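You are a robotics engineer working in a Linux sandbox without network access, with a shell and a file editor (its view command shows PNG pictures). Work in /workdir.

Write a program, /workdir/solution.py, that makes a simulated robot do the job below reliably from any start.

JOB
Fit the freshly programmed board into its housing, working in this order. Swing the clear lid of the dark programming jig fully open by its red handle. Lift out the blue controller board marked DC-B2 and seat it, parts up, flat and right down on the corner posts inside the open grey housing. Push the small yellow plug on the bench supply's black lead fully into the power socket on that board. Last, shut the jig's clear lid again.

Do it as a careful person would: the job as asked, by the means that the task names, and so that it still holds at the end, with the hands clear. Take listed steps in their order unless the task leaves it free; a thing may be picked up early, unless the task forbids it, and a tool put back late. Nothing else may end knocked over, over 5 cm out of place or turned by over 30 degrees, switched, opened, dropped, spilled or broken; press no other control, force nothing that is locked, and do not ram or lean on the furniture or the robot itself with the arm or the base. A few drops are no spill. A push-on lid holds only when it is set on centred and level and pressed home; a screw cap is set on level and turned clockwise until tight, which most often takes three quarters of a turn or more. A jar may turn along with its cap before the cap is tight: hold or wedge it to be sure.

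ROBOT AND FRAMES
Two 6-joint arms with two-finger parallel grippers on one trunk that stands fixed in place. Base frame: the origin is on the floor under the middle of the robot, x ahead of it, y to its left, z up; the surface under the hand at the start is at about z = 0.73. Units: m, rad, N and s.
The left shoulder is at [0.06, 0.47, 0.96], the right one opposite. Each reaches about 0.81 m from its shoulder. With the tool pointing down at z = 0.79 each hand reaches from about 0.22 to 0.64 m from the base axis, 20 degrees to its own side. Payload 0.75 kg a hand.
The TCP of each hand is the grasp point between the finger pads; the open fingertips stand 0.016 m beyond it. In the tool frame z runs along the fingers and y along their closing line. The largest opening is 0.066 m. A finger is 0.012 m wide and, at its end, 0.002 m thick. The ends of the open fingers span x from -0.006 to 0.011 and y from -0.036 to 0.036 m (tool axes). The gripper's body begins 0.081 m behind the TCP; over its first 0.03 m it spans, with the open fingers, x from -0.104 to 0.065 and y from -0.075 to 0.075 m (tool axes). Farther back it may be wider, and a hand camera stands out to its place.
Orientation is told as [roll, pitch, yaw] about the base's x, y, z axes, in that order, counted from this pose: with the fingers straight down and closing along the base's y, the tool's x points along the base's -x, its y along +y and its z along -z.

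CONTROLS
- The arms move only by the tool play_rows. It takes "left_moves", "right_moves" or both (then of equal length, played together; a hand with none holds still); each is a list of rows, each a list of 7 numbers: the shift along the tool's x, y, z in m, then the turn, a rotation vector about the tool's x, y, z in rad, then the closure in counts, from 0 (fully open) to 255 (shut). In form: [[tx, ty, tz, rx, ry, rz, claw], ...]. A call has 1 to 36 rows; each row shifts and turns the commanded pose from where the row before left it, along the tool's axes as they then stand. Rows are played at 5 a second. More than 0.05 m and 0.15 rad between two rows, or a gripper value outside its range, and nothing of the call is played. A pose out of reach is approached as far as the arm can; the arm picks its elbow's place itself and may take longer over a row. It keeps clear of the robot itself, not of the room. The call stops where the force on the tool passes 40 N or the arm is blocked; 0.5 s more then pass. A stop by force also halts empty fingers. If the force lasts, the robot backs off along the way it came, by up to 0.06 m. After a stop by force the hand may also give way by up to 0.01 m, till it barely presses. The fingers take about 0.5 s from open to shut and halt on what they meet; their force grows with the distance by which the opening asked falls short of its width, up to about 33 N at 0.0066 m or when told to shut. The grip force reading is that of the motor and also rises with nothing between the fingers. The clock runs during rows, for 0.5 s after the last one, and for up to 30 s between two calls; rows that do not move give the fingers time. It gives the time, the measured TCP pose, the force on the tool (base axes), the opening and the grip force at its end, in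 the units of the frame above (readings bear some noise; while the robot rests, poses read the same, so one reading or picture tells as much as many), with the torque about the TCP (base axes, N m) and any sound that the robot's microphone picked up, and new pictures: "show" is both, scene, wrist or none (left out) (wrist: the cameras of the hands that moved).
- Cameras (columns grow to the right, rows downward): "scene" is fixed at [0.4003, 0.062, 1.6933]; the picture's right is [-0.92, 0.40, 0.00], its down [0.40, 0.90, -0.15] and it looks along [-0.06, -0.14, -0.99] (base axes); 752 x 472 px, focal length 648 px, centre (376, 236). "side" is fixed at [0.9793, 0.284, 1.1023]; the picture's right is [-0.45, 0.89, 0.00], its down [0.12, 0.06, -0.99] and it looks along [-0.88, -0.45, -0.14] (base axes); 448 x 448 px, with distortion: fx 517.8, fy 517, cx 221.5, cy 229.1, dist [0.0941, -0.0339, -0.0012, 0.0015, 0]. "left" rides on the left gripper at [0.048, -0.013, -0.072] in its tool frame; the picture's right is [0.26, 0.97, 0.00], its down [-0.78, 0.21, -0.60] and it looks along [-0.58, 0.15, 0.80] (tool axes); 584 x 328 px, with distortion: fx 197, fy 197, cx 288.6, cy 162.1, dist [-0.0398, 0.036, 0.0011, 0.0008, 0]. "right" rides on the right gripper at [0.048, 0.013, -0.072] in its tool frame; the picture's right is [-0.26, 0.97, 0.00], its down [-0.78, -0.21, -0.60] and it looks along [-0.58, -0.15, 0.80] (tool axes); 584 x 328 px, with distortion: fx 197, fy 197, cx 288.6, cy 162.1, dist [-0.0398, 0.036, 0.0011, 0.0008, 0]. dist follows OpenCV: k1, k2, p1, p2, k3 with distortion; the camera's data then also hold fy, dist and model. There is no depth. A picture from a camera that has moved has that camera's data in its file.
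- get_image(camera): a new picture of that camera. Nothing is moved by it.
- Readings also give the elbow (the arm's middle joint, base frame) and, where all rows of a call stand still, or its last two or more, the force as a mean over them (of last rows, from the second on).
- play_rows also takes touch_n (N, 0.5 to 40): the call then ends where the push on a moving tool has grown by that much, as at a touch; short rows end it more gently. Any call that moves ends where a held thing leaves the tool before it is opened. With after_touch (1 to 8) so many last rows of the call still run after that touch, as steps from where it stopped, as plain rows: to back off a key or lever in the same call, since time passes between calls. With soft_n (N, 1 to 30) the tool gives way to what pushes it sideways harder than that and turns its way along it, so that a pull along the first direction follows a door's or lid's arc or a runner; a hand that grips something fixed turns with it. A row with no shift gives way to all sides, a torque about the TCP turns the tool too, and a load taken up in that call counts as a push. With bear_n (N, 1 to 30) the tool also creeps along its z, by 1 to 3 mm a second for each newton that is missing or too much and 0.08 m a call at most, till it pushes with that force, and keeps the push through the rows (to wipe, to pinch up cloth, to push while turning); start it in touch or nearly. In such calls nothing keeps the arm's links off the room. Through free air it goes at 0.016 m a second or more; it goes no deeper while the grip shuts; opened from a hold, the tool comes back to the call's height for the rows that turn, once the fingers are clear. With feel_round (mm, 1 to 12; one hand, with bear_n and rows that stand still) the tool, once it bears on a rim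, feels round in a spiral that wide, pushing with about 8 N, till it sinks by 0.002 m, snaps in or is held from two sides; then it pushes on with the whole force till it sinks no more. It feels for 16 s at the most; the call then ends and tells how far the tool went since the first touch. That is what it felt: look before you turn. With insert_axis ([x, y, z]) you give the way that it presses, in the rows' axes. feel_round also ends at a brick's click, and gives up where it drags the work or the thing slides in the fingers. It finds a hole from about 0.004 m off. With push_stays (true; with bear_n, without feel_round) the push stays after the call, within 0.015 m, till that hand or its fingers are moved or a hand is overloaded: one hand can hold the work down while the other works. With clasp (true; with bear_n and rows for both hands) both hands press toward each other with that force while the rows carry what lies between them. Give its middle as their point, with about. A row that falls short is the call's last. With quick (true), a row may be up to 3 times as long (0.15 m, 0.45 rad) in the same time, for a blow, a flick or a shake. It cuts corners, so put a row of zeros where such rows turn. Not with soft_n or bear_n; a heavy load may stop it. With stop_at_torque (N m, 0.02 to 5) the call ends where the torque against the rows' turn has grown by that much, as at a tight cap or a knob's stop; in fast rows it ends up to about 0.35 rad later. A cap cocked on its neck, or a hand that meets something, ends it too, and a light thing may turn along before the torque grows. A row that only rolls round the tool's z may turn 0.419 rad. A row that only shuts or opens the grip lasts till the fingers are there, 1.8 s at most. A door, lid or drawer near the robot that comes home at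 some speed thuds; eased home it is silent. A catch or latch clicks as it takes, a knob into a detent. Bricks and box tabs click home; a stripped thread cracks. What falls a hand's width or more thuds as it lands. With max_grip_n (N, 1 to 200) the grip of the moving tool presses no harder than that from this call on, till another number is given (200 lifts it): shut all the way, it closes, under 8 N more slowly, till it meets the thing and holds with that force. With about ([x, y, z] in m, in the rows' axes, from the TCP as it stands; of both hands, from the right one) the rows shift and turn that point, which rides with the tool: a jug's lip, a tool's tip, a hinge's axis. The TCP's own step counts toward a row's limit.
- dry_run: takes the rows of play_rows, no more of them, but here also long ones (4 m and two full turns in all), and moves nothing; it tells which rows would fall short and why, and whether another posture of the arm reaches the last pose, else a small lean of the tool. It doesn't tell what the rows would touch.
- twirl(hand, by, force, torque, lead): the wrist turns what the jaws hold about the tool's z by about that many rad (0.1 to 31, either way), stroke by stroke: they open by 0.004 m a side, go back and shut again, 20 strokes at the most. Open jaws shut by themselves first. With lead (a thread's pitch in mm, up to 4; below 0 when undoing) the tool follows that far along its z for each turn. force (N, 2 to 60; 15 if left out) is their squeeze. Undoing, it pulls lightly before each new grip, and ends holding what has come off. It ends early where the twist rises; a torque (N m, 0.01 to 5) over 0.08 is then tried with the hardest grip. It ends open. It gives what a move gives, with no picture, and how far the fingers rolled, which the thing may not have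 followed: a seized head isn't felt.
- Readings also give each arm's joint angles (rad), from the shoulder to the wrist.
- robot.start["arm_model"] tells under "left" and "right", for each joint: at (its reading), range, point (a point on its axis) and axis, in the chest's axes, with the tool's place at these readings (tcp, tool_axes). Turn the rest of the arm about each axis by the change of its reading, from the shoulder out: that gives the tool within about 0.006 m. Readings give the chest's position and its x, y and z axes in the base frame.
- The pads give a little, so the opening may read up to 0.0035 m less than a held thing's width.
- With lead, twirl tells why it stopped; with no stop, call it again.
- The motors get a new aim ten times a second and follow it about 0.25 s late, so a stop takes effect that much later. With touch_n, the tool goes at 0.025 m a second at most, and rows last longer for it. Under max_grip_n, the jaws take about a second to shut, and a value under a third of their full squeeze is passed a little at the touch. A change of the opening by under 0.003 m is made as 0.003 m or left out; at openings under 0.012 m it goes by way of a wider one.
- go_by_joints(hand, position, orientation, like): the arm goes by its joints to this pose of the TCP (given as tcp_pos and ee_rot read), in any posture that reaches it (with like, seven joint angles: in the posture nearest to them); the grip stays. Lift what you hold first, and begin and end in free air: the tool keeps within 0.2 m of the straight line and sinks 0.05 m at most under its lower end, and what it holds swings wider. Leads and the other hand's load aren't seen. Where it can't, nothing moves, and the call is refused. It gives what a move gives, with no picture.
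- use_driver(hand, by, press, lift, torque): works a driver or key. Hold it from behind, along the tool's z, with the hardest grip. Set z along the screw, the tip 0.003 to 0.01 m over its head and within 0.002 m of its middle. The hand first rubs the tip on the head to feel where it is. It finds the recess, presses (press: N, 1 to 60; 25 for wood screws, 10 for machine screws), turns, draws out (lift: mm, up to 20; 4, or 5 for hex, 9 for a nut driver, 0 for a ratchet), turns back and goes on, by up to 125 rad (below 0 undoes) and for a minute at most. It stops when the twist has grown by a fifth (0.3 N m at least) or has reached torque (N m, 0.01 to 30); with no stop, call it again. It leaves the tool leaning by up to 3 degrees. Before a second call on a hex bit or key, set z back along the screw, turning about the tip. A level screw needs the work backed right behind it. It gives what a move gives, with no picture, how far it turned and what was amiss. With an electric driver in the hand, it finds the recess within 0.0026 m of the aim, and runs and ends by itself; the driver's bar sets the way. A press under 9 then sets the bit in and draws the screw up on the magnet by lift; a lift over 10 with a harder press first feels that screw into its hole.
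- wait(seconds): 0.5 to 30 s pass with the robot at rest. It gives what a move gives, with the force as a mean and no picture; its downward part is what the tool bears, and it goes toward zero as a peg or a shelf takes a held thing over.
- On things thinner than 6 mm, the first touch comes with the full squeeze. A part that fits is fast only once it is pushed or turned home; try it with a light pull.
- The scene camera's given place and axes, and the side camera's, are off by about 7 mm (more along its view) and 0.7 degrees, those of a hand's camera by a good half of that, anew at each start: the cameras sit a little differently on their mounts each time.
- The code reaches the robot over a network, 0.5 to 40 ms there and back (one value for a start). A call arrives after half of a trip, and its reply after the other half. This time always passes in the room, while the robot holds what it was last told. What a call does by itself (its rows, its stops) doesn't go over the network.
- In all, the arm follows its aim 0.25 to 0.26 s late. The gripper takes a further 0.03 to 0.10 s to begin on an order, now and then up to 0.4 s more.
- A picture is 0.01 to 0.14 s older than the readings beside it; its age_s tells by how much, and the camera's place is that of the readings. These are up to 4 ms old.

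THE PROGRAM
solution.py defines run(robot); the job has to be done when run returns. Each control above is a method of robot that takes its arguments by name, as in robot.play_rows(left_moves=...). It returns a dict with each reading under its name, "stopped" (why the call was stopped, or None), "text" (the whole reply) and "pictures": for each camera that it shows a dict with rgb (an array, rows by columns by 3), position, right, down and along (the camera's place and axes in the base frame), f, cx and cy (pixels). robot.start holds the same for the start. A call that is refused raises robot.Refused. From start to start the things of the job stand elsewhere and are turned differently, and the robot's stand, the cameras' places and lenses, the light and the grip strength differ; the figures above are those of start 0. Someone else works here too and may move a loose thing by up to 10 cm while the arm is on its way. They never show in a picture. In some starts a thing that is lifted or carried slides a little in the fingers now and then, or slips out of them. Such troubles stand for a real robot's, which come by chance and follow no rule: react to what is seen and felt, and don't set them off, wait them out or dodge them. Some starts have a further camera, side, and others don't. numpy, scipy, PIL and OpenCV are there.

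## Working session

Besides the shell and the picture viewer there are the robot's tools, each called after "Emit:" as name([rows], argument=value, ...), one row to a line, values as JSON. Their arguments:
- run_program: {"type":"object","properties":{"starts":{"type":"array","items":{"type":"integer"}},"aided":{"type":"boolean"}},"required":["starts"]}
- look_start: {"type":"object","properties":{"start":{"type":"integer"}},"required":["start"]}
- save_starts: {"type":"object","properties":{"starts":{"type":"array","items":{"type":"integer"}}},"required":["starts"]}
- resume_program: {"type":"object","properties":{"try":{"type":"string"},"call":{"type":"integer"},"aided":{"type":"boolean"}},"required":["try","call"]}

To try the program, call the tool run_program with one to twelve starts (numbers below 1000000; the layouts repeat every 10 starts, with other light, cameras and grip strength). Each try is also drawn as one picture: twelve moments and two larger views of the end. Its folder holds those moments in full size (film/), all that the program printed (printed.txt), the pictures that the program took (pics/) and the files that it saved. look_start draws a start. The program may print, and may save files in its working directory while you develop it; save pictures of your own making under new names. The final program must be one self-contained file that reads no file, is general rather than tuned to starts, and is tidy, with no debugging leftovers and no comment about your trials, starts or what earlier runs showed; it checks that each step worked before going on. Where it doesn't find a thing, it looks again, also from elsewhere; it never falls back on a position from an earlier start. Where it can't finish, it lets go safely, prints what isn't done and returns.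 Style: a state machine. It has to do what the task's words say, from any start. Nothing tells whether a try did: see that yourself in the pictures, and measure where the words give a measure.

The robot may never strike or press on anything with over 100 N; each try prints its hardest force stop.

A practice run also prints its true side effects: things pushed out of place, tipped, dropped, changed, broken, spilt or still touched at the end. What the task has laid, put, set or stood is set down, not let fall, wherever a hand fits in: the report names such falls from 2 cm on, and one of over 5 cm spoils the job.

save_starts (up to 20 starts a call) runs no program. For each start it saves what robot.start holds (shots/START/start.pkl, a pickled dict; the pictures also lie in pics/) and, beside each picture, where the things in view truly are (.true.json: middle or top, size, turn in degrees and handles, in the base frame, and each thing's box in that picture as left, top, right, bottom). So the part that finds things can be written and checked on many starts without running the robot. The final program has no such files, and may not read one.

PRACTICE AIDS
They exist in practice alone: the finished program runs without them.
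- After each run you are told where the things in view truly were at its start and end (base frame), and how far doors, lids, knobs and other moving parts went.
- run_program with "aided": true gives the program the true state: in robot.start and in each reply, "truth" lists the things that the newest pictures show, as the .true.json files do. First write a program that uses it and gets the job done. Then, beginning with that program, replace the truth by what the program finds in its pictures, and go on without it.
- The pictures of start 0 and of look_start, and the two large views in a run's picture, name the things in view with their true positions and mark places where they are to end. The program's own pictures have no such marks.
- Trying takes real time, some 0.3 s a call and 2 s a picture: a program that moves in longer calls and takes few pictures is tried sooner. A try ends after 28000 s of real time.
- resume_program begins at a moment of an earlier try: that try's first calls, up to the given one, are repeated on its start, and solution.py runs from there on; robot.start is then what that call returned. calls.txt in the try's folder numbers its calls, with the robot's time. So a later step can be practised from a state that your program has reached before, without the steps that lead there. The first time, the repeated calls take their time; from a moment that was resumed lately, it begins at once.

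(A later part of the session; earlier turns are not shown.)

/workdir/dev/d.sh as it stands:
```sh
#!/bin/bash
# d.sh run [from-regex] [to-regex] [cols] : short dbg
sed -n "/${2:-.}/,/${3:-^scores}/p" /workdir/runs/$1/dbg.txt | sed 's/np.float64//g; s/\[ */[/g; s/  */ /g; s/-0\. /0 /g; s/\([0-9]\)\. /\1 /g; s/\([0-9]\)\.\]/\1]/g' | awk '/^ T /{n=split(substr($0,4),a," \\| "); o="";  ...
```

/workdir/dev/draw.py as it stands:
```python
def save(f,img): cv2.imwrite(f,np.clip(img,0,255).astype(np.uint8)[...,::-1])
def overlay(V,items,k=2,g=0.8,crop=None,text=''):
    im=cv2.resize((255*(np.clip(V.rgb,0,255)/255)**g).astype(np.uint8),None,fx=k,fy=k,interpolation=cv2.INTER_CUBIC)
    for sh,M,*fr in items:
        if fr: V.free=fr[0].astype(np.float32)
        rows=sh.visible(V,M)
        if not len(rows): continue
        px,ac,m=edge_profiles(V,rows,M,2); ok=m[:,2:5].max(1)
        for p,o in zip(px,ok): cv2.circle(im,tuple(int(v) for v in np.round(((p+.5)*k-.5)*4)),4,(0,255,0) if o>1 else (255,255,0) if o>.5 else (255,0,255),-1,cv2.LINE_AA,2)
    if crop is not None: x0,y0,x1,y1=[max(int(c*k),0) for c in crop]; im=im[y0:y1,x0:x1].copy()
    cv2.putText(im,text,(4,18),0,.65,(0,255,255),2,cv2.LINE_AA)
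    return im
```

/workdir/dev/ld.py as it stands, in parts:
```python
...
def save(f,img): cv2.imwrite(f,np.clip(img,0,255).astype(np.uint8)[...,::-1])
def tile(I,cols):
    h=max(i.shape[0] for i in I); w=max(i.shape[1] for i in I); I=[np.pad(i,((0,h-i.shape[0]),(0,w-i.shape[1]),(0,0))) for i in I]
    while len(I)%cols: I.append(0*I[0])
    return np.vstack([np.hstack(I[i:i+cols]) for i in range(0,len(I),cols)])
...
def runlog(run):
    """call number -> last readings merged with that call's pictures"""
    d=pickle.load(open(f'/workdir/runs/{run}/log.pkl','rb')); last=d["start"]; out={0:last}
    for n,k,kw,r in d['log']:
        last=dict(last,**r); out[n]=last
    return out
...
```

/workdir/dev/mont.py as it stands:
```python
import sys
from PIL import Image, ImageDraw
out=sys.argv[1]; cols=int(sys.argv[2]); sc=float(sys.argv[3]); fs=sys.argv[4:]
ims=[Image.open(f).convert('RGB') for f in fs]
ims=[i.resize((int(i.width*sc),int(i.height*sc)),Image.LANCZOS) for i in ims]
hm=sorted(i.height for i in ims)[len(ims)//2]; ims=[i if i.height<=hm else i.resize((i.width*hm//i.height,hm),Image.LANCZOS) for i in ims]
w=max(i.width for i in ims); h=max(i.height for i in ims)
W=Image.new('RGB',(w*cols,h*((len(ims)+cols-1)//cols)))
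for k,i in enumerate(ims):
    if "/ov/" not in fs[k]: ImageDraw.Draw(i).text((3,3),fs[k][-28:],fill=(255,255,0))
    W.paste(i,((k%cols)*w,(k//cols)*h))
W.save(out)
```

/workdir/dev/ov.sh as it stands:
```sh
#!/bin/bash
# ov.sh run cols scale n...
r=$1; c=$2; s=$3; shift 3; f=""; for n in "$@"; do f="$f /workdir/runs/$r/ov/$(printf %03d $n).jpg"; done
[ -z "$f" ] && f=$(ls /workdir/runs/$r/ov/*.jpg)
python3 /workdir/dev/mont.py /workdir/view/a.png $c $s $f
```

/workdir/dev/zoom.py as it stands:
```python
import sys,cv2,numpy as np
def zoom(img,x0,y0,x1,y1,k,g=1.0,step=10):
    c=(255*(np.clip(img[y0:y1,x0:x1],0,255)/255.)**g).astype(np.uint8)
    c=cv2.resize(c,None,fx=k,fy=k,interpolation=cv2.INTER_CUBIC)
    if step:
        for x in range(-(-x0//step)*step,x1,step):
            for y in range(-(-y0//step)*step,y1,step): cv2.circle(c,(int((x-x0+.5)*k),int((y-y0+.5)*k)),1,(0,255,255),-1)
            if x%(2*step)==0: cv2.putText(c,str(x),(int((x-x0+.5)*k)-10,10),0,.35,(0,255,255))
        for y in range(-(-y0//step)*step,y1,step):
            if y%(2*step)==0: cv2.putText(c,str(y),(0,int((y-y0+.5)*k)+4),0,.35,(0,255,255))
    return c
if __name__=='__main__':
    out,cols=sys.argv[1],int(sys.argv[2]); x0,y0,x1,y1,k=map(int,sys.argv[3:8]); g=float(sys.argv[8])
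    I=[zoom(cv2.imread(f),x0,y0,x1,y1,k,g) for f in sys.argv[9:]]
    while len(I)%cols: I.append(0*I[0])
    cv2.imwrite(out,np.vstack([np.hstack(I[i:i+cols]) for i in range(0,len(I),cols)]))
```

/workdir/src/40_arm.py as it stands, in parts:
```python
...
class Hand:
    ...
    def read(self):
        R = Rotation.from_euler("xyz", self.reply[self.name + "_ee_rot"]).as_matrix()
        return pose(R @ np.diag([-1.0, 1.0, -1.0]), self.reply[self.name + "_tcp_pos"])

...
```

View /workdir/view/a.png

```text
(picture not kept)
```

```bash
cd /workdir && dev/d.sh 020_start5 '== seat_board 58' '== check_board' 150; grep ^scores runs/020_start5/dbg.txt | tr ' ' '\n' | sed -n '10,70p' | tr '\n' ' '
```

```text
== seat_board 58 lid 95
 T | brd 520,76,850 y-136 t0 | hou 410,-85,746 y-135 t0 | jig 527,70,788 y-136 t0 | lid 95.0 | plg 624,-174,748 y128 t0
60 l at [546.9 100.8 865.2] miss [-0.3 0.2 -1.1] 0.1 w13.0
61 l at [414 -35.7 864.6] miss [-1.9 -1.7 -1.2] 0.4 w13.0
62 l at [412.9 -36.8 833.4] miss [-0.8 -0.6 -0.7] 0.2 w13.0
 T | brd 386,-62,821 y-135 t1
 agree l [411.9 -80 730 ] y44.9 t0.0 twist [1.5 -1.4 -0.2] shift [3.9 0.7 -5.4]
64 l at [419.1 -46.3 810.1] miss [-1 2.6 -1.9] 0.4 w13.0
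65 l at [418.2 -44.7 807.6] miss [-0.1 1 0.6] 0.3 w13.0
 T | brd 392,-70,796 y-136 t1
== refind_housing 66 lid 95
67 l at [417.3 -42.2 860.8] miss [0.9 -2.5 7.6] 1.0 w13.0
68 l at [544.9 101.6 858.6] miss [1.6 -0.1 2.2] 0.6 w13.0
 T | brd 519,78,846 y-137 t0
== seat_board 69 lid 95
71 l at [545.1 101.5 858.7] miss [-0.2 0.1 -0.1] 0.1 w13.0
72 l at [411.5 -34.7 859.8] miss [0.6 -2.5 -1.6] 0.3 w13.0
73 l at [411.5 -37.2 831 ] miss [0.6 0 1.8] 0.2 w13.0
 T | brd 385,-62,820 y-136 t1
 agree l [411.8 -80 730 ] y44.8 t0.0 twist [1.5 -1.4 -0.4] shift [3.8 0.4 -5.5]
75 l at [420.3 -44.3 810.2] miss [-2.1 0.6 -2 ] 0.3 w13.0
76 l at [419 -44.5 809.6] miss [-0.8 0.8 -1.4] 0.1 w13.0
 T | brd 393,-69,799 y-135 t1
== refind_housing 77 lid 95
78 l at [417.1 -42.3 861.3] miss [1.9 -2.2 7.1] 0.9 w13.0
79 l at [544.7 100.3 858.7] miss [1.8 1.1 2.6] 0.4 w13.0
 T | brd 519,76,847 y-136 t0
== seat_board 80 lid 95
82 l at [544.9 100.4 858.6] miss [-0.2 -0.1 0.1] 0.0 w13.0
83 l at [412.1 -36.6 856.4] miss [0 -0.6 2 ] 0.4 w12.7
84 l at [411.7 -37.5 833.2] miss [0.4 0.3 -0.4] 0.1 w13.0
 T | brd 386,-62,822 y-135 t1
== refind_housing 85 lid 95
86 l at [410 -35.4 864.6] miss [1.7 -2.1 3.8] 0.4 w13.0
87 l at [543.5 101 866.2] miss [3 0.4 -1.6] 0.1 w12.7
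 T | brd 518,77,854 y-136 t0
== seat_board 88 lid 95
90 l at [543.9 100.9 866.3] miss [-0.4 0.1 -0.1] 0.1 w12.7
91 l at [415.8 -38.8 867.3] miss [-3.6 1.5 -1.8] 0.3 w12.7
92 l at [413 -37.3 833.4] miss [-0.8 0 -0.7] 0.3 w13.0
 T | brd 387,-62,823 y-135 t1
 agree l [411.9 -80 730 ] y44.8 t0.0 twist [1.1 -0.7 -0.5] shift [0.4 1.2 2.4]
94 l at [419.3 -44.2 809.4] miss [-1.1 0.4 -1.2] 0.3 w12.7
 T | brd 397,-70,790 y-135 t1
 agree l [411.9 -80 730 ] y44.8 t0.0 twist [1.1 -0.6 -0.6] shift [-1.3 1 2.9]
96 l at [431.7 -59.3 791.9] miss [0.5 1.3 -0.6] 0.2 w12.7
 T | brd 412,-85,772 y-135 t1
 agree l [411.9 -80 730 ] y44.8 t0.0 twist [0.6 -0.4 -0.3] shift [0.4 1.2 1.3]
98 l at [433.7 -58.6 773.9] miss [-0.5 -0.1 -0.1] 0.1 w12.7
 T | brd 411,-84,756 y-135 t1
 agree l [411.9 -80 730 ] y44.8 t0.0 twist [0.3 -0.8 -1.3] shift [1.8 1.6 -1.6]
100 l at [432.8 -57.5 769.3] miss [0.2 -1 1.5] 0.1 w13.0
101 l at [433.1 -60.6 774.4] miss [-0.1 2.1 -3.6] 0.2 w13.0
102 l at [433.8 -58.6 772.3] miss [-0.8 0.1 -1.5] 0.3 w13.0
103 l at [433.3 -58.6 770.1] miss [-0.3 0.1 0.7] 0.2 w12.7
 T | brd 410,-85,754 y-134 t1
 agree l [411.9 -80 730 ] y44.8 t0.0 twist [1 -0.8 -1.1] shift [0.7 1 -1.2]
105 l at [430.9 -56.4 765.7] miss [1.9 -2 5.1] 0.6 w13.0
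106 l at [432.6 -58.6 769.5] miss [0.2 0.2 1.3] 0.2 w13.0
107 l at [433.3 -58 770.5] miss [-0.5 -0.4 0.3] 0.2 w12.7
108 l at [432.3 -57.5 763.2] miss [0.5 -0.9 -2.4] 0.2 F[0 0 -0.5] read [-11.4 16.8 5.7] w13.0
110 l grip (0.025,) w25.0 0.0
111 l at [415.2 -39.9 830.8] miss [-1 -0.3 -1.4] 0.5 w25.0
== check_board 111 lid 95
44:0.94 45:0.82 47:0.89/0.95 51:0.88 54:0.89 56:0.84 59:0.86 63:0.81/0.66 66:0.89/0.63 69:0.83 70:0.82 74:0.83/0.69 77:0.86/0.62 80:0.82 81:0.84 85:0.82/0.60 88:0.82 89:0.89 93:0.85/0.74 95:0.86/0.65 97:0.88/0.90 99:0.84/0.80 104:0.83/0.77 114:0.91/0.90 116:0.88/0.89 120:0.92 122:0.91 125:0.94 127:0.87 131:0.79 135:0.92 138:0.93/0.91 140:0.90/0.91 142:0.88/0.88 148:0.79/0.87 154:0.87/0.73 161:0.87/0.77 176:0.87/0.87 179:0.87/0.86 181:0.88/0.83 187:0.89/0.84 193:0.77/0.84 201:0.80/0.75/0.94 203:0.94 206:0.88 208:0.73 210:0.66 226:0.83 
```

```bash
cd /workdir && dev/ov.sh 020_start5 2 0.667 63 66 85 97; dev/d.sh 020_start5 '== aim_plug 135' '== shut_lid' 150
```

```text
== aim_plug 135 lid 95
 choice [10] 0.01 0.0s
136 r at [434.1 -58.8 820.5] miss [-2.2 -2.3 -5.3] 1.1 w12.2
137 r at [432 -62.1 814.3] miss [-0.1 1 0.9] 0.4 w12.2
 T | brd 409,-84,747 y-135 t0 | hou 409,-84,746 y-135 t0 | jig 527,70,788 y-136 t0 | lid 95.0 | plg 432,-66,807 y91 t11
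 agree r [411.9 -80 743 ] y44.8 t0.0 twist [0.9 -1.5 2.3] shift [0.5 9.5 0.6]
139 r at [432.9 -61 795.2] miss [-1 -0.1 -0.9] 0.4 w12.2
 T | plg 434,-63,787 y90 t13
 agree r [411.9 -80 743 ] y44.8 t0.0 twist [0.9 -1.6 2.4] shift [-0.1 9.9 1.2]
141 r at [432.1 -60.8 786.2] miss [-0.2 -0.3 -0.2] 0.2 w12.2
 T | plg 433,-63,777 y90 t12
 agree r [411.9 -80 743 ] y44.8 t0.0 twist [1.3 -1.3 2.7] shift [-0.6 10 1.2]
143 r at [432.8 -59.7 784.5] miss [-1 -1.3 0.4] 0.3 w12.2
144 r at [431 -60.7 786.8] miss [0.8 -0.3 -1.9] 0.1 w12.2
145 r at [431.2 -61 785.9] miss [0.6 0 -1 ] 0.3 w12.2
146 r at [432 -61.2 784.6] miss [-0.2 0.2 0.3] 0.2 w12.2
147 r at [432.4 -61.5 781.6] miss [-0.6 0.5 -4.7] 0.2 F[0 0 -0.5] read [-4.5 -5.3 9.2] w12.2
 T | brd 409,-84,747 y-133 t0 | plg 434,-64,772 y89 t12
 agree r [411.9 -80 743 ] y44.8 t0.0 twist [0.9 -1.3 1.4] shift [-0.1 10.3 1.1]
touch [3 -0.2 0 ] [1.9 0 -1.5] 0.3591135533382993
149 r at [433.2 -60 785.6] miss [-0.3 -1.2 0.9] 0.5 w12.2
150 r at [428.9 -61.2 786.4] miss [0.9 0 0.1] 0.3 w12.2
151 r at [429.8 -61.1 785.5] miss [0 -0.1 1 ] 0.1 w12.2
152 r at [430.3 -61 786.8] miss [-0.5 -0.2 -0.3] 0.2 w12.2
153 r at [430.4 -61.6 782.6] miss [-0.6 0.4 -4.1] 0.4 F[0 0 -0.5] read [-1.8 -0.4 8.7] w12.2
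 T | brd 409,-82,749 y-133 t5 | hou 409,-83,746 y-135 t0 | plg 431,-64,774 y91 t11
 agree r [411.9 -80 743 ] y44.8 t0.0 twist [0 -2 1.6] shift [-1.6 8 0.5]
touch [0.8 -3.3 0 ] [2.1 0.1 -1.5] 1.6317571157244093
155 r at [427.8 -63.6 785.8] miss [1.1 -0.3 1.2] 0.5 w12.2
156 r at [427.7 -61.4 788 ] miss [-0.1 0.1 -1.1] 0.3 w12.2
157 r at [426.7 -61 785.9] miss [0.9 -0.3 1 ] 0.4 w12.2
158 r at [427.9 -62.5 787.7] miss [-0.3 1.2 -0.8] 0.3 w12.2
159 r at [427.3 -61.8 785.9] miss [0.3 0.5 1 ] 0.2 w12.2
160 r at [427 -62.1 782.3] miss [0.6 0.8 -3.4] 0.4 F[0 0 -0.5] read [-7.6 -9.2 9.5] w12.2
 T | brd 410,-81,749 y-133 t5 | hou 410,-83,746 y-135 t0 | plg 429,-62,774 y90 t10
 agree r [411.9 -80 743 ] y44.8 t0.0 twist [-0.6 -2.5 1.9] shift [-2.2 8 -0.1]
touch [-1.4 -1.1 0 ] [1.3 0.1 -0.9] 3.103816324570717
== push_plug 161 lid 95
162 r at [426.8 -62 781.7] miss [-0.4 -0.1 -1 ] 0.6 F[0.3 0.3 -4 ] read [-3.1 -5 12.2] w12.2
163 r at [426.9 -61.9 781.7] miss [-0.5 -0.2 -1 ] 1.6 F[0.2 0.4 -6 ] read [-1.8 -6.9 16.1] w12.2
164 r at [426.8 -61.8 781.7] miss [-0.4 -0.3 -1 ] 1.8 F[0.1 0.4 -8 ] read [1.8 -0.4 18.8] w12.2
165 r at [426.5 -62 781.6] miss [-0.1 -0.1 -0.9] 2.5 F[0 0.4 -10 ] read [0.4 -2.2 21.1] w12.2
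166 r at [426.3 -62 781.6] miss [0.1 -0.1 -0.9] 3.0 F[0.1 0.5 -12 ] read [6.7 5.9 25 ] w12.2
167 r at [426 -62 781.7] miss [0.4 -0.1 -1 ] 3.4 F[0.3 0.6 -14 ] read [5.6 2.2 26.8] w12.2
168 r at [425 -62.2 780.5] miss [1.4 0.1 0.2] 4.2 F[0.6 0.7 -16 ] read [2.6 -1.4 30.2] w12.2
169 r at [423.2 -62.4 779.2] miss [3.2 0.3 1.5] 3.9 F[1.5 0.9 -18 ] read [-5.7 -7.9 32.5] w12.2
170 r at [423.8 -62.4 778.5] miss [2.6 0.3 2.2] 4.6 F[3.2 1.2 -20 ] read [-4.9 -1.8 35 ] w12.2
171 r at [424.5 -62.6 777.9] miss [1.9 0.5 2.8] 4.8 F[4.6 1.5 -22 ] read [-3.5 4.2 36.9] w12.2
 ! 172 play_rows stopped in row 2 (right hand): the force on the tool passed its limit at 40 N (the readings are from after the stop); the commanded p
172 r at [425.9 -62.8 777.9] miss [0.5 0.7 2.8] 5.2 F[5.7 1.9 -24 ] read [2.6 2.2 -0.4] w12.2
174 r at [425.9 -62.7 798.9] miss [-0.8 -0.5 -1.2] 0.4 w12.2
== aim_plug 174 lid 95
 choice [0] 0.00 0.0s
175 r at [427.3 -59.3 817.4] miss [0.3 -0.8 -1.9] 0.4 w12.2
 T | brd 409,-81,749 y-133 t5 | plg 431,-60,815 y74 t3
 agree r [411.9 -80 743 ] y44.8 t0.0 twist [-2.9 -4.5 0.7] shift [-3.8 10.7 -1.1]
177 r at [426.8 -61.7 788.2] miss [0.8 1.8 1.7] 0.4 w12.2
178 r at [427 -60.3 789.4] miss [0.6 0.4 0.5] 0.2 w12.2
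 T | plg 432,-63,787 y75 t3
 agree r [411.9 -80 743 ] y44.8 t0.0 twist [-3.4 -4.4 0.5] shift [-2.3 10 -0.8]
180 r at [428.6 -59.6 782.8] miss [-0.7 -0.5 -1.1] 0.3 w12.2
 T | plg 432,-62,780 y75 t3
 agree r [411.9 -80 743 ] y44.8 t0.0 twist [-3.9 -4.5 0.2] shift [-2 10.1 -1.2]
182 r at [429 -59.8 781.6] miss [-1.1 -0.1 -0.8] 0.2 w12.2
183 r at [427.2 -59.5 781.7] miss [0.7 -0.4 -0.9] 0.1 w12.2
184 r at [427.9 -61 780.7] miss [0 1.1 0.1] 0.2 w12.2
185 r at [427.5 -58.9 781 ] miss [0.4 -1 -0.2] 0.1 w12.2
186 r at [428.5 -59.1 776.6] miss [-0.6 -0.8 -3.8] 0.2 F[0 0 -0.5] read [-2 0.5 8.6] w12.2
 T | brd 408,-81,749 y-133 t5 | hou 409,-83,746 y-134 t0 | plg 431,-61,775 y75 t4
 agree r [411.9 -80 743 ] y44.8 t0.0 twist [-3.7 -4.6 -0.3] shift [-0.5 9.2 -0.9]
touch [3.3 0.1 0 ] [1.4 -0.2 -0.8] 0.6039358889736837
188 r at [430.2 -59.6 780.8] miss [-0.2 -0.4 1.1] 0.1 w12.2
189 r at [427.2 -59.7 783.4] miss [-0.5 -0.2 -1.5] 0.2 w12.2
190 r at [427.2 -60.1 782.5] miss [-0.5 0.2 -0.6] 0.2 w12.2
191 r at [426.7 -59.3 781.5] miss [0 -0.6 0.4] 0.2 w12.2
192 r at [427.1 -60 777.4] miss [-0.4 0.1 -3.5] 0.3 F[0 0 -0.5] read [-0.8 -1.3 7.8] w12.2
 T | plg 429,-61,775 y76 t4
 agree r [411.9 -80 743 ] y44.8 t0.0 twist [-3.7 -4.6 -0.2] shift [-0.4 9.6 -1.3]
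touch [-0.5 -0.4 0 ] [1.1 -0.2 -0.7] 3.541456541410366
== push_plug 193 lid 95
194 r at [427 -59.7 776.5] miss [0.2 0.1 -0.5] 0.5 F[0.3 0.3 -4 ] read [-2.9 -5.4 11.3] w12.2
 ! 195 play_rows None [('heard', 'snap')]
195 r at [428.3 -60.2 775.7] miss [-1.1 0.6 0.3] 0.6 F[0.5 0.5 -6 ] read [3.8 5.1 14.2] w12.2
198 r grip (0.026,) w26.0 0.1
199 r at [394.7 -57.7 837.8] miss [-0.9 -2.2 -0.8] 0.6 w26.0
== check_plug 199 lid 95
 T | brd 407,-81,749 y-133 t5 | plg 430,-61,774 y75 t5
 agree r [411.9 -80 730 ] y44.8 t0.0 twist [0.3 -0.9 1.2] shift [0.6 9.7 2.5]
check [0.6 4 1.2 0.2 3.8 7 0.6 4.9 -0.8 0.2 4.6 5 ] 0.9411131909422296 [-0.1 1.5 0.7] 6.334930212920045
== shut_lid 201 lid 95
```

View /workdir/view/a.png

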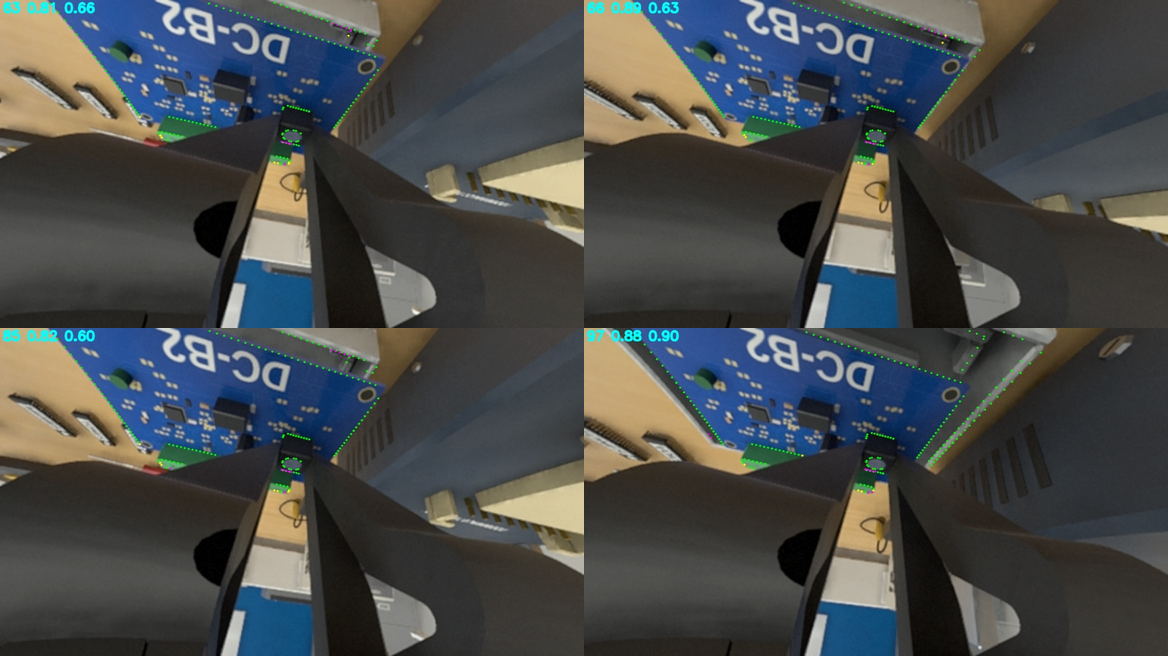

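```bash
cd /workdir && for s in 1 2 4 5 6 7 8 9; do echo "# $s"; dev/d.sh 020_start$s '== take_plug' '== shut_lid' 400 | grep -E 'choice|plg|touch|^==|grip \(0,\)|snap|^check' | sed -E 's/.*(plg [^|]*).*/\1/; s/([0-9]\.[0-9])[0-9]+/\1/g' | tr '\n' ';' | cut -c1-900; echo; done; cat shots/5/pics/000_scene.true.json | python3 -c "
import json,sys
for t in json.load(sys.stdin)['things']:
    if 'plug' in t['name'] or 'lead' in t['name']: print(t)"
```

```text
# 1
== take_plug 91 lid 95;plg 443,-199,748 y125 t0; choice [(94.8), 20] 0.0 0.0s;105 r grip (0,) w12.2 32.7;plg 443,-198,804 y125 t1;== aim_plug 107 lid 95; choice [90] 0.0 0.0s;plg 443,-73,809 y120 t1;plg 434,-68,791 y122 t4;plg 434,-68,782 y122 t3;plg 432,-68,774 y124 t4;touch [-1.7 -3.4 0 ] [-0.6 -2.9 3.5] 0.9;plg 432,-67,772 y123 t3;touch [-2.7 -4.3 0 ] [-0.2 -1.1 1.3] 2.9;plg 435,-65,773 y123 t1;touch [0.6 -0.6 0 ] [0.2 1 -1.1] 3.1;== push_plug 129 lid 95; ! 133 play_rows None [('heard', 'snap')];== check_plug 137 lid 95;plg 435,-65,772 y124 t0;check [1.3 -2.1 1.3 0.1 -2.1 1.3 1.3 -0.4 -0.1 0.1 -0.4 0 ] 0.9 [0.9 -1.4 0.1] 1.0;== shut_lid 139 lid 95;

# 2
== take_plug 143 lid 95;plg 542,-170,748 y-1 t0; choice [(51.6), 12] 0.0 0.0s;159 r grip (0,) w12.5 33.0;plg 540,-172,799 y0 t0;== aim_plug 161 lid 95; choice [-10] 0.0 0.0s;plg 433,-64,806 y-61 t3;plg 434,-62,788 y-62 t3;plg 434,-64,779 y-61 t3;plg 432,-63,773 y-61 t2;touch [-2.7 -0.5 0 ] [-0.4 0.2 0.6] 0.8;plg 435,-61,773 y-61 t3;touch [0 2.3 0 ] [-0.5 0.2 0.6] 0.8;== push_plug 180 lid 95;== aim_plug 192 lid 95; choice [-10] 0.0 0.0s;plg 433,-64,812 y-50 t4;plg 433,-63,787 y-50 t2;plg 433,-64,779 y-49 t3;plg 434,-63,773 y-50 t2;touch [-0.8 0.4 0 ] [-1.9 0.8 2.3] 0.3;== push_plug 205 lid 95; ! 207 play_rows None [('heard', 'snap')];== check_plug 211 lid 95;plg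 434,-62,772 y-49 t0;check [2 -0.2 0.6 1.2 -0.3 2.1 1.9 0.9 -1.2 1.2 0.9 0.3] 0.8 [-0.5 1.5 0.5] 0.2;== shut_lid 213 lid 95;

# 4
== take_plug 127 lid 95;plg 433,-291,748 y-3 t0; choice [(-3.3), 12] 0.0 0.0s;140 r grip (0,) w12.2 32.7;plg 433,-290,805 y-3 t0;== aim_plug 142 lid 95; choice [-10] 0.0 0.0s;plg 395,-102,803 y-10 t1;plg 398,-100,787 y-11 t1;plg 396,-99,777 y-10 t2;plg 396,-99,773 y-10 t1;touch [1 -1.6 0 ] [0.6 -0.2 -0.8] 1.1;== push_plug 154 lid 95; ! 155 play_rows None [('heard', 'snap')];== check_plug 159 lid 95;plg 396,-99,772 y-10 t0;check [0.9 1.5 -0.4 1.7 1.4 1.2 0.9 0.2 -0.1 1.7 0.2 1.5] 0.8 [-0.5 1.3 0.6] 0.6;== shut_lid 161 lid 95;

# 5
== take_plug 118 lid 95;plg 624,-174,748 y128 t0; choice [(47.9), 36] 0.0 0.9s;133 r grip (0,) w12.2 32.8;plg 628,-171,804 y127 t8;== aim_plug 135 lid 95; choice [10] 0.0 0.0s;plg 432,-66,807 y91 t11;plg 434,-63,787 y90 t13;plg 433,-63,777 y90 t12;plg 434,-64,772 y89 t12;touch [3 -0.2 0 ] [1.9 0 -1.5] 0.3;plg 431,-64,774 y91 t11;touch [0.8 -3.3 0 ] [2.1 0.1 -1.5] 1.6;plg 429,-62,774 y90 t10;touch [-1.4 -1.1 0 ] [1.3 0.1 -0.9] 3.1;== push_plug 161 lid 95;== aim_plug 174 lid 95; choice [0] 0.0 0.0s;plg 431,-60,815 y74 t3;plg 432,-63,787 y75 t3;plg 432,-62,780 y75 t3;plg 431,-61,775 y75 t4;touch [3.3 0.1 0 ] [1.4 -0.2 -0.8] 0.6;plg 429,-61,775 y76 t4;touch [-0.5 -0.4 0 ] [1.1 -0.2 -0.7] 3.5;== push_plug 193 lid 95; ! 195 play_rows None [('heard', 'snap')];== check_plug 199 lid 95;plg 430,-61,774 y75 t5;check [0.6 4 1.2 0.2 3.8 7 0.6 4.9 -0.8 0.2 4.6 5 ] 0.9 [-0.1 1.5 0.7] 6.3;== shut_lid 20

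# 6
== take_plug 192 lid 95;plg 558,-238,748 y-11 t0; choice [(25.9), 12] 0.0 0.0s;210 r grip (0,) w12.2 32.8;plg 558,-240,803 y-11 t3;== aim_plug 212 lid 95; choice [20] 0.0 0.0s;plg 466,-101,802 y-16 t1;plg 467,-100,786 y-17 t1;plg 468,-100,779 y-16 t2;plg 467,-100,773 y-17 t2;touch [-1 -1.3 0 ] [-0.1 0 0.1] 1.8;== push_plug 225 lid 95; ! 227 play_rows None [('heard', 'snap')];== check_plug 231 lid 95;plg 467,-100,772 y-17 t0;check [-0.2 0 1.1 -1.1 0 1.3 -0.2 1.4 0.7 -1.1 1.4 0.9] 0.8 [-1.8 -0.1 0.1] 2.4;== shut_lid 233 lid 95;

# 7
== take_plug 88 lid 95;plg 548,-312,748 y-66 t0; choice [(-2.1), 12] 0.0 0.0s;104 r grip (0,) w12.4 33.0;plg 547,-313,801 y-67 t0;== aim_plug 106 lid 95; choice [-10] 0.0 0.0s;plg 421,-63,808 y-75 t3;plg 433,-64,788 y-75 t2;plg 433,-65,779 y-76 t3;plg 433,-65,773 y-76 t3;touch [-0.9 0.1 0 ] [-0.5 0.2 0.7] 3.6;== push_plug 117 lid 95; ! 118 play_rows None [('heard', 'snap')];== check_plug 122 lid 95;plg 433,-65,772 y-77 t0;check [0 1.7 0.4 1.8 1.7 2 -0.1 -0.8 -0.9 1.7 -0.9 0.6] 0.8 [-0.8 0.5 0.6] 0.9;== shut_lid 124 lid 95;

# 8
== take_plug 84 lid 95;plg 417,-246,748 y-105 t0; choice [(-27.3), 12] 0.0 0.0s;97 r grip (0,) w12.2 33.2;plg 417,-247,805 y-101 t0;== aim_plug 99 lid 95; choice [-20] 0.0 0.0s;plg 392,-100,806 y-94 t2;plg 401,-100,787 y-96 t2;plg 400,-99,779 y-96 t3;plg 400,-98,773 y-95 t2;touch [-0.6 0.2 0 ] [0.1 -0.1 -0.2] 4.1;== push_plug 111 lid 95; ! 113 play_rows None [('heard', 'snap')];== check_plug 117 lid 95;plg 400,-99,772 y-95 t0;check [1.5 0.5 0.2 2.3 0.5 1.5 1.5 -0.7 -1 2.3 -0.7 0.2] 0.8 [0.8 1.1 1.2] 2.0;== shut_lid 119 lid 95;

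# 9
== take_plug 87 lid 93;plg 412,-236,748 y-61 t0; choice [(-38.3), 12] 0.0 0.0s;102 r grip (0,) w12.7 32.4;plg 410,-239,803 y-56 t5;== aim_plug 104 lid 93; choice [-10] 0.0 0.0s;plg 438,-65,806 y-28 t5;plg 436,-63,785 y-29 t4;plg 435,-63,778 y-28 t3;plg 435,-63,773 y-29 t3;touch [-0.5 0.1 0 ] [0.6 -0.3 -0.8] 3.2;== push_plug 113 lid 93; ! 115 play_rows None [('heard', 'snap')];== check_plug 119 lid 93;plg 435,-62,772 y-28 t0;check [2.1 0.2 -0.1 2.2 0.2 1 2.1 0 -0.6 2.2 0 0.5] 0.8 [0.4 1.8 1 ] 1.3;== shut_lid 121 lid 93;

{'name': 'supply lead plug', 'centre': [0.624, -0.174, 0.748], 'size': [0.014, 0.013, 0.036], 'yaw': 128.0, 'tilt': 0, 'foot_top_z': [0.73, 0.766], 'box': [303, 421, 313, 430]}
```

```bash
cd /workdir && python3 - <<'E'
exec(open('dev/ld.py').read())
sys.path.insert(0,'dev')
from zoom import zoom
L=runlog('020_start5')
I=[]
for n in (131,135,138,148,161,176):
    im=cv2.imread(f'runs/020_start5/ov/{n:03d}.jpg')[...,::-1]
    I.append(zoom(im,340,90,540,330,2,0.7,0))
save('view/a.png',tile(I,3))
print([t for t in L[148]['truth'] if 'plug' in t['name']])
E
ls runs/020_start5/film | head -20
```

```text
[{'name': 'supply lead plug', 'centre': [0.434, -0.064, 0.772], 'size': [0.014, 0.013, 0.036], 'yaw': 89.0, 'tilt': 12, 'foot_top_z': [0.753, 0.792]}, {'name': 'programming jig plug', 'centre': [0.593, -0.127, 0.751], 'size': [0.036, 0.04, 0.043], 'yaw': -135.0, 'tilt': 2, 'foot_top_z': [0.729, 0.774]}]
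00_0s.png
01_15s.png
02_55s.png
03_78s.png
04_103s.png
05_135s.png
06_168s.png
07_226s.png
08_286s.png
09_355s.png
10_451s.png
11_451s.png
```

View /workdir/view/a.png

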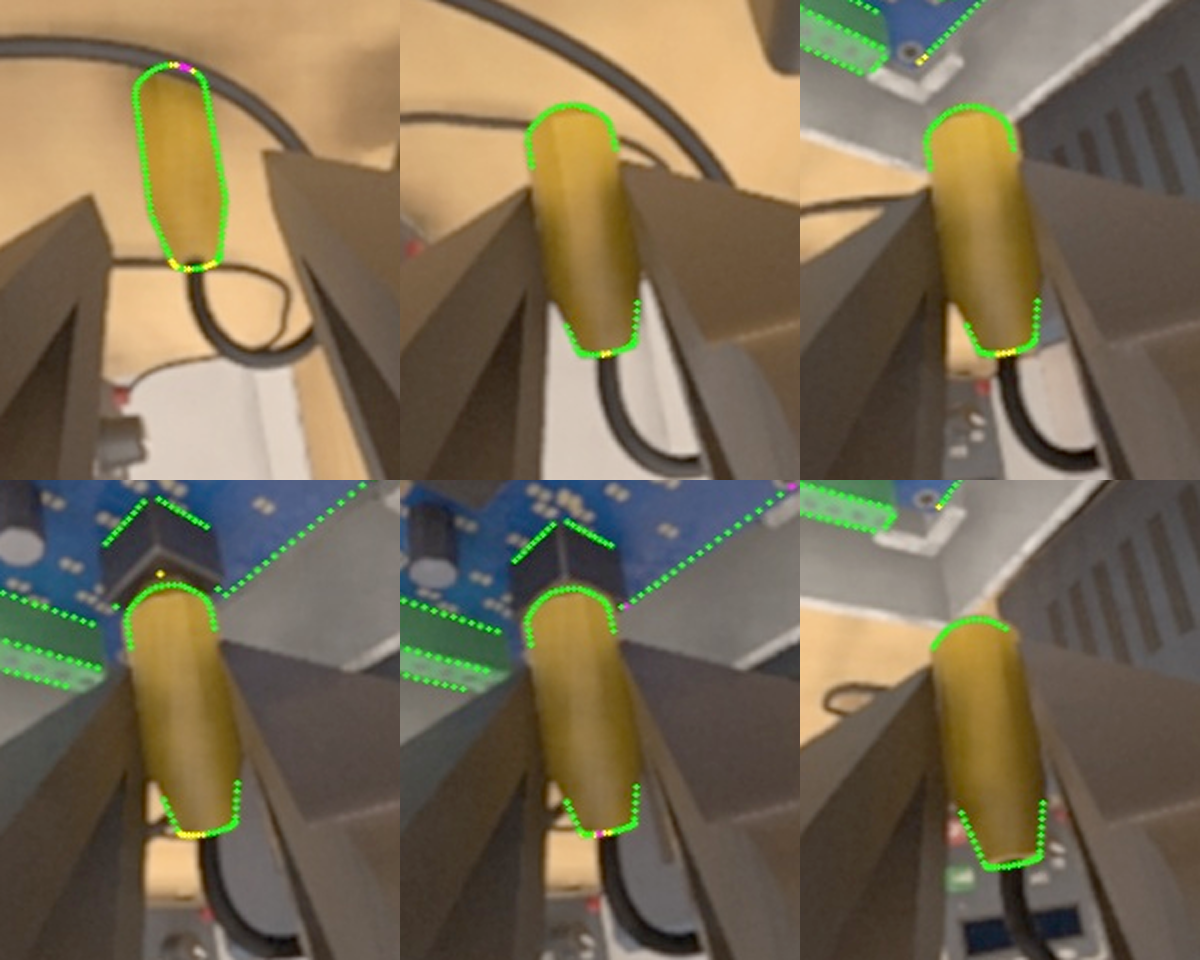

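```bash
cd /workdir && dev/d.sh 020_start2 '== seat_board 65' '== seat_board 112' 140 | grep -v ' l at .*w25' | tail -32; echo; dev/d.sh 020_start4 '== seat_board 73' '== take_board 84' 140
```

```text
 agree l [409.4 -90.1 730 ] y45.0 t0.0 twist [1.9 -0.6 0.8] shift [-2.3 -7.9 -2.2]
83 l at [427.8 -66.1 768.3] miss [1.4 -1.2 2.9] 0.4 w12.9
84 l at [430 -66 770.4] miss [-0.8 -1.3 0.8] 0.5 w12.9
85 l at [429.1 -66.9 770.6] miss [0.1 -0.4 0.6] 0.3 w12.9
86 l at [429.1 -67.5 764.8] miss [0.1 0.2 -3.6] 0.2 F[0 0 -0.5] read [-9.5 14.5 7.4] w12.9
88 l grip (0.025,) w25.1 0.0
== check_board 89 lid 95
 T | brd 412,-86,750 y-135 t4 | hou 410,-85,746 y-136 t0
 agree l [409.4 -90.1 730 ] y45.0 t0.0 twist [1.6 -0.6 1.5] shift [-0.3 -6.2 -1.7]
93 l at [378.5 -78.4 834 ] miss [-0.3 0 0.2] 0.6 w65.7
 agree l [409.4 -90.1 730 ] y45.0 t0.0 twist [1.6 -1.3 2 ] shift [0.3 -6.8 -0.9]
== take_board 94 lid 95
 choice ['right', -90, 27, 0] 0.18 0.0s
95 l at [304.1 358.5 1068.8] miss [5.9 1.5 1.2] 3.8 w65.7
96 r at [415.4 -52.6 835.1] miss [-1.5 1.8 0.8] 1.0 w66.1
98 r grip (0.025,) w24.7 0.0
99 r at [428 -68.1 806.9] miss [-2 0.3 -0.8] 0.4 w24.7
100 r grip (0.025,) w24.7 0.1
101 r at [428 -68.2 783.8] miss [0 0.1 0.4] 0.2 w24.7
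102 r grip (0.025,) w24.7 0.0
103 r at [429.8 -68 768.8] miss [-1 0.2 1.2] 0.1 w24.7
104 r at [428.6 -69.3 770.2] miss [0.2 1.5 -0.2] 0.3 w24.7
105 r at [429.2 -66.9 770.6] miss [-0.4 -0.9 -0.6] 0.4 w24.7
 T | brd 411,-88,750 y-135 t4
106 r grip (0.025,) w24.7 0.0
107 r at [427.8 -70.5 769.4] miss [0.3 1.2 0.6] 0.2 w24.7
108 r at [427.3 -70.8 769.7] miss [0.8 1.5 0.3] 0.5 w24.7
109 r at [429.4 -70.8 771 ] miss [-1.3 1.5 -1 ] 0.4 w24.7
110 r at [428.2 -68.2 770.2] miss [-0.1 -1.1 -0.2] 0.3 w24.7
111 r grip (0,) w12.9 33.0
112 r at [426.8 -70 794.2] miss [1.4 1.9 6.3] 0.8 w12.9
== seat_board 112 lid 95

== seat_board 73 lid 95
 T | brd 485,41,850 y-137 t1 | hou 375,-120,746 y-135 t0 | jig 493,33,788 y-137 t0 | lid 95.0 | plg 433,-291,748 y-3 t0
75 l at [500.9 65 866.5] miss [-0.2 0.2 -1 ] 0.1 w13.0
 ! 76 play_rows stopped in row 9 (left hand): the held thing left the tool; the commanded pose is now the measured one []
76 l at [400.4 -41.1 864.7] miss [-33.1 -31.3 -0.2] 1.1 w0.0
== seat_board 76 lid 95
78 l grip (0.026,) w25.9 0.2
79 l at [380.5 -23.6 932.1] miss [-1.3 2.3 -3.1] 0.7 w25.9
== find_board 79 lid 95
80 l at [311.1 358 1071.8] miss [-1.1 2 -1.8] 1.7 w25.9
 T | brd 375,-52,790 y-143 t26
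== take_board 84 lid 95
```

```bash
cd /workdir && dev/d.sh 020_start6 '== seat_board 65' '== find_plug' 140 | grep -E '^ T|^==|F\[|agree' | sed 's/twist.*//' | cut -c1-90
```

```text
== seat_board 65 lid 95
 T | brd 584,31,853 y-150 t0 | hou 445,-120,746 y-135 t0 | jig 590,21,788 y-149 t0 | lid 9
 T | brd 438,-96,824 y-135 t2
 agree l [432.5 -121.5 730 ] y45.6 t0.0 
 T | brd 439,-99,791 y-136 t1
 agree l [432.5 -121.5 730 ] y45.6 t0.0 
 T | brd 448,-117,776 y-136 t1
 agree l [432.5 -121.5 730 ] y45.6 t0.0 
 T | brd 447,-117,755 y-136 t1
 agree l [432.5 -121.5 730 ] y45.6 t0.0 
 T | brd 449,-119,757 y-138 t1
 agree l [432.5 -121.5 730 ] y45.6 t0.0 
98 l at [454.9 -96.3 767.4] miss [-3.6 -0.3 -8.5] 1.7 F[0 0 -0.5] read [-14.2 20.8 11.2] w
== check_board 101 lid 95
 T | brd 453,-118,750 y-137 t3
 agree l [432.5 -121.5 730 ] y45.6 t0.0 
 agree l [432.5 -121.5 730 ] y45.6 t0.0 
== take_board 106 lid 95
 T | brd 452,-119,750 y-137 t3
== seat_board 122 lid 95
 T | brd 451,-120,778 y-137 t3 | hou 446,-120,746 y-135 t0
 T | brd 425,-104,799 y-134 t5
 agree r [432.5 -121.5 730 ] y45.6 t0.0 
 T | brd 437,-107,776 y-135 t2
 agree r [432.5 -121.5 730 ] y45.6 t0.0 
 T | brd 452,-123,763 y-134 t2
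 agree r [432.5 -121.5 730 ] y45.6 t0.0 
 T | brd 439,-130,753 y-134 t1 | hou 445,-121,746 y-135 t0
 agree r [432.5 -121.5 730 ] y45.6 t0.0 
 T | brd 440,-128,752 y-133 t0
 agree r [432.5 -121.5 730 ] y45.6 t0.0 
143 r at [452.9 -100.4 768.1] miss [-0.8 0.7 -7.2] 0.5 F[0 0 -0.5] read [-7.6 -10.1 17.4] 
== check_board 146 lid 95
 T | brd 439,-130,750 y-134 t3
 agree r [432.5 -121.5 730 ] y45.6 t0.0 
 agree r [432.5 -121.5 730 ] y45.6 t0.0 
== take_board 151 lid 95
== seat_board 163 lid 95
 T | brd 438,-130,777 y-134 t3
 T | brd 425,-98,814 y-134 t1
 agree r [432.5 -121.5 730 ] y45.6 t0.0 
 T | brd 431,-102,789 y-135 t3
 agree r [432.5 -121.5 730 ] y45.6 t0.0 
 T | brd 446,-118,773 y-135 t4
 agree r [432.5 -121.5 730 ] y45.6 t0.0 
 T | brd 447,-121,757 y-136 t3
 agree r [432.5 -121.5 730 ] y45.6 t0.0 
 T | brd 446,-121,755 y-135 t1 | hou 446,-120,746 y-135 t0
 agree r [432.5 -121.5 730 ] y45.6 t0.0 
182 r at [453.2 -100.8 766 ] miss [0.5 0.4 -5.4] 0.1 F[0 0 -0.5] read [-12.7 -15.6 8.9] w1
== check_board 185 lid 95
 T | brd 446,-121,747 y-135 t0
 agree r [432.5 -121.5 730 ] y45.6 t0.0 
 agree r [432.5 -121.5 730 ] y45.6 t0.0 
== find_plug 190 lid 95
```

```bash
cd /workdir && dev/d.sh 020_start6 '== seat_board 65' '== check_board 101' 140 | grep -E 'agree|^ T' | sed 's/.*twist//' ; dev/d.sh 020_start6 '== seat_board 122' '== check_board 146' 140 | grep -E 'agree|^ T' | sed 's/.*twist//'; grep ^scores runs/020_start6/dbg.txt | tr ' ' '\n' | sed -n '14,45p' | tr '\n' ' '
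```

```text
 T | brd 584,31,853 y-150 t0 | hou 445,-120,746 y-135 t0 | jig 590,21,788 y-149 t0 | lid 94.6 | plg 558,-238,748 y-11 t0
 T | brd 438,-96,824 y-135 t2
 [-4.1 3.3 5.6] shift [-15 -1.6 5.8]
 T | brd 439,-99,791 y-136 t1
 [-3.9 3.7 6.5] shift [-13.4 -0.6 5.6]
 T | brd 448,-117,776 y-136 t1
 [-5 3 5.9] shift [-13.4 0.3 5.5]
 T | brd 447,-117,755 y-136 t1
 [-5.2 3.1 6.4] shift [-14.1 1 5.6]
 T | brd 449,-119,757 y-138 t1
 [-4.2 3.2 6.5] shift [-15.2 0.3 5.9]
 T | brd 451,-120,778 y-137 t3 | hou 446,-120,746 y-135 t0 | jig 590,21,788 y-149 t0 | lid 94.6 | plg 558,-238,748 y-11 t0
 T | brd 425,-104,799 y-134 t5
 [3.2 0.9 1 ] shift [-24.6 10.6 9.8]
 T | brd 437,-107,776 y-135 t2
 [3.6 0 0.7] shift [-26 9.4 9.3]
 T | brd 452,-123,763 y-134 t2
 [4.2 1.1 0.4] shift [-12.6 17.3 1.2]
 T | brd 439,-130,753 y-134 t1 | hou 445,-121,746 y-135 t0
 [3.4 -0.2 0.4] shift [-14.4 16.7 0.4]
 T | brd 440,-128,752 y-133 t0
 [3.4 -0.4 0.5] shift [-14.6 17.1 1 ]
60:0.82 62:0.80 66:0.87 73:0.88/0.70 78:0.82/0.81 83:0.82/0.86 88:0.82/0.73 93:0.81/0.74 104:0.88/0.88 106:0.88/0.93 109:0.88 114:0.86 117:0.82 119:0.76 123:0.88 127:0.86/0.77 129:0.86/0.89 131:0.88/0.69 134:0.83/0.59 139:0.83/0.60 149:0.91/0.89 151:0.89/0.89 153:0.89 156:0.90 158:0.89 160:0.80 164:0.88 168:0.87/0.79 170:0.86/0.82 172:0.89/0.87 176:0.83/0.78 180:0.84/0.79 
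```

```bash
cd /workdir && dev/ov.sh 020_start6 2 0.667 83 93 129 131 134 139
```

```text
(no output)
```

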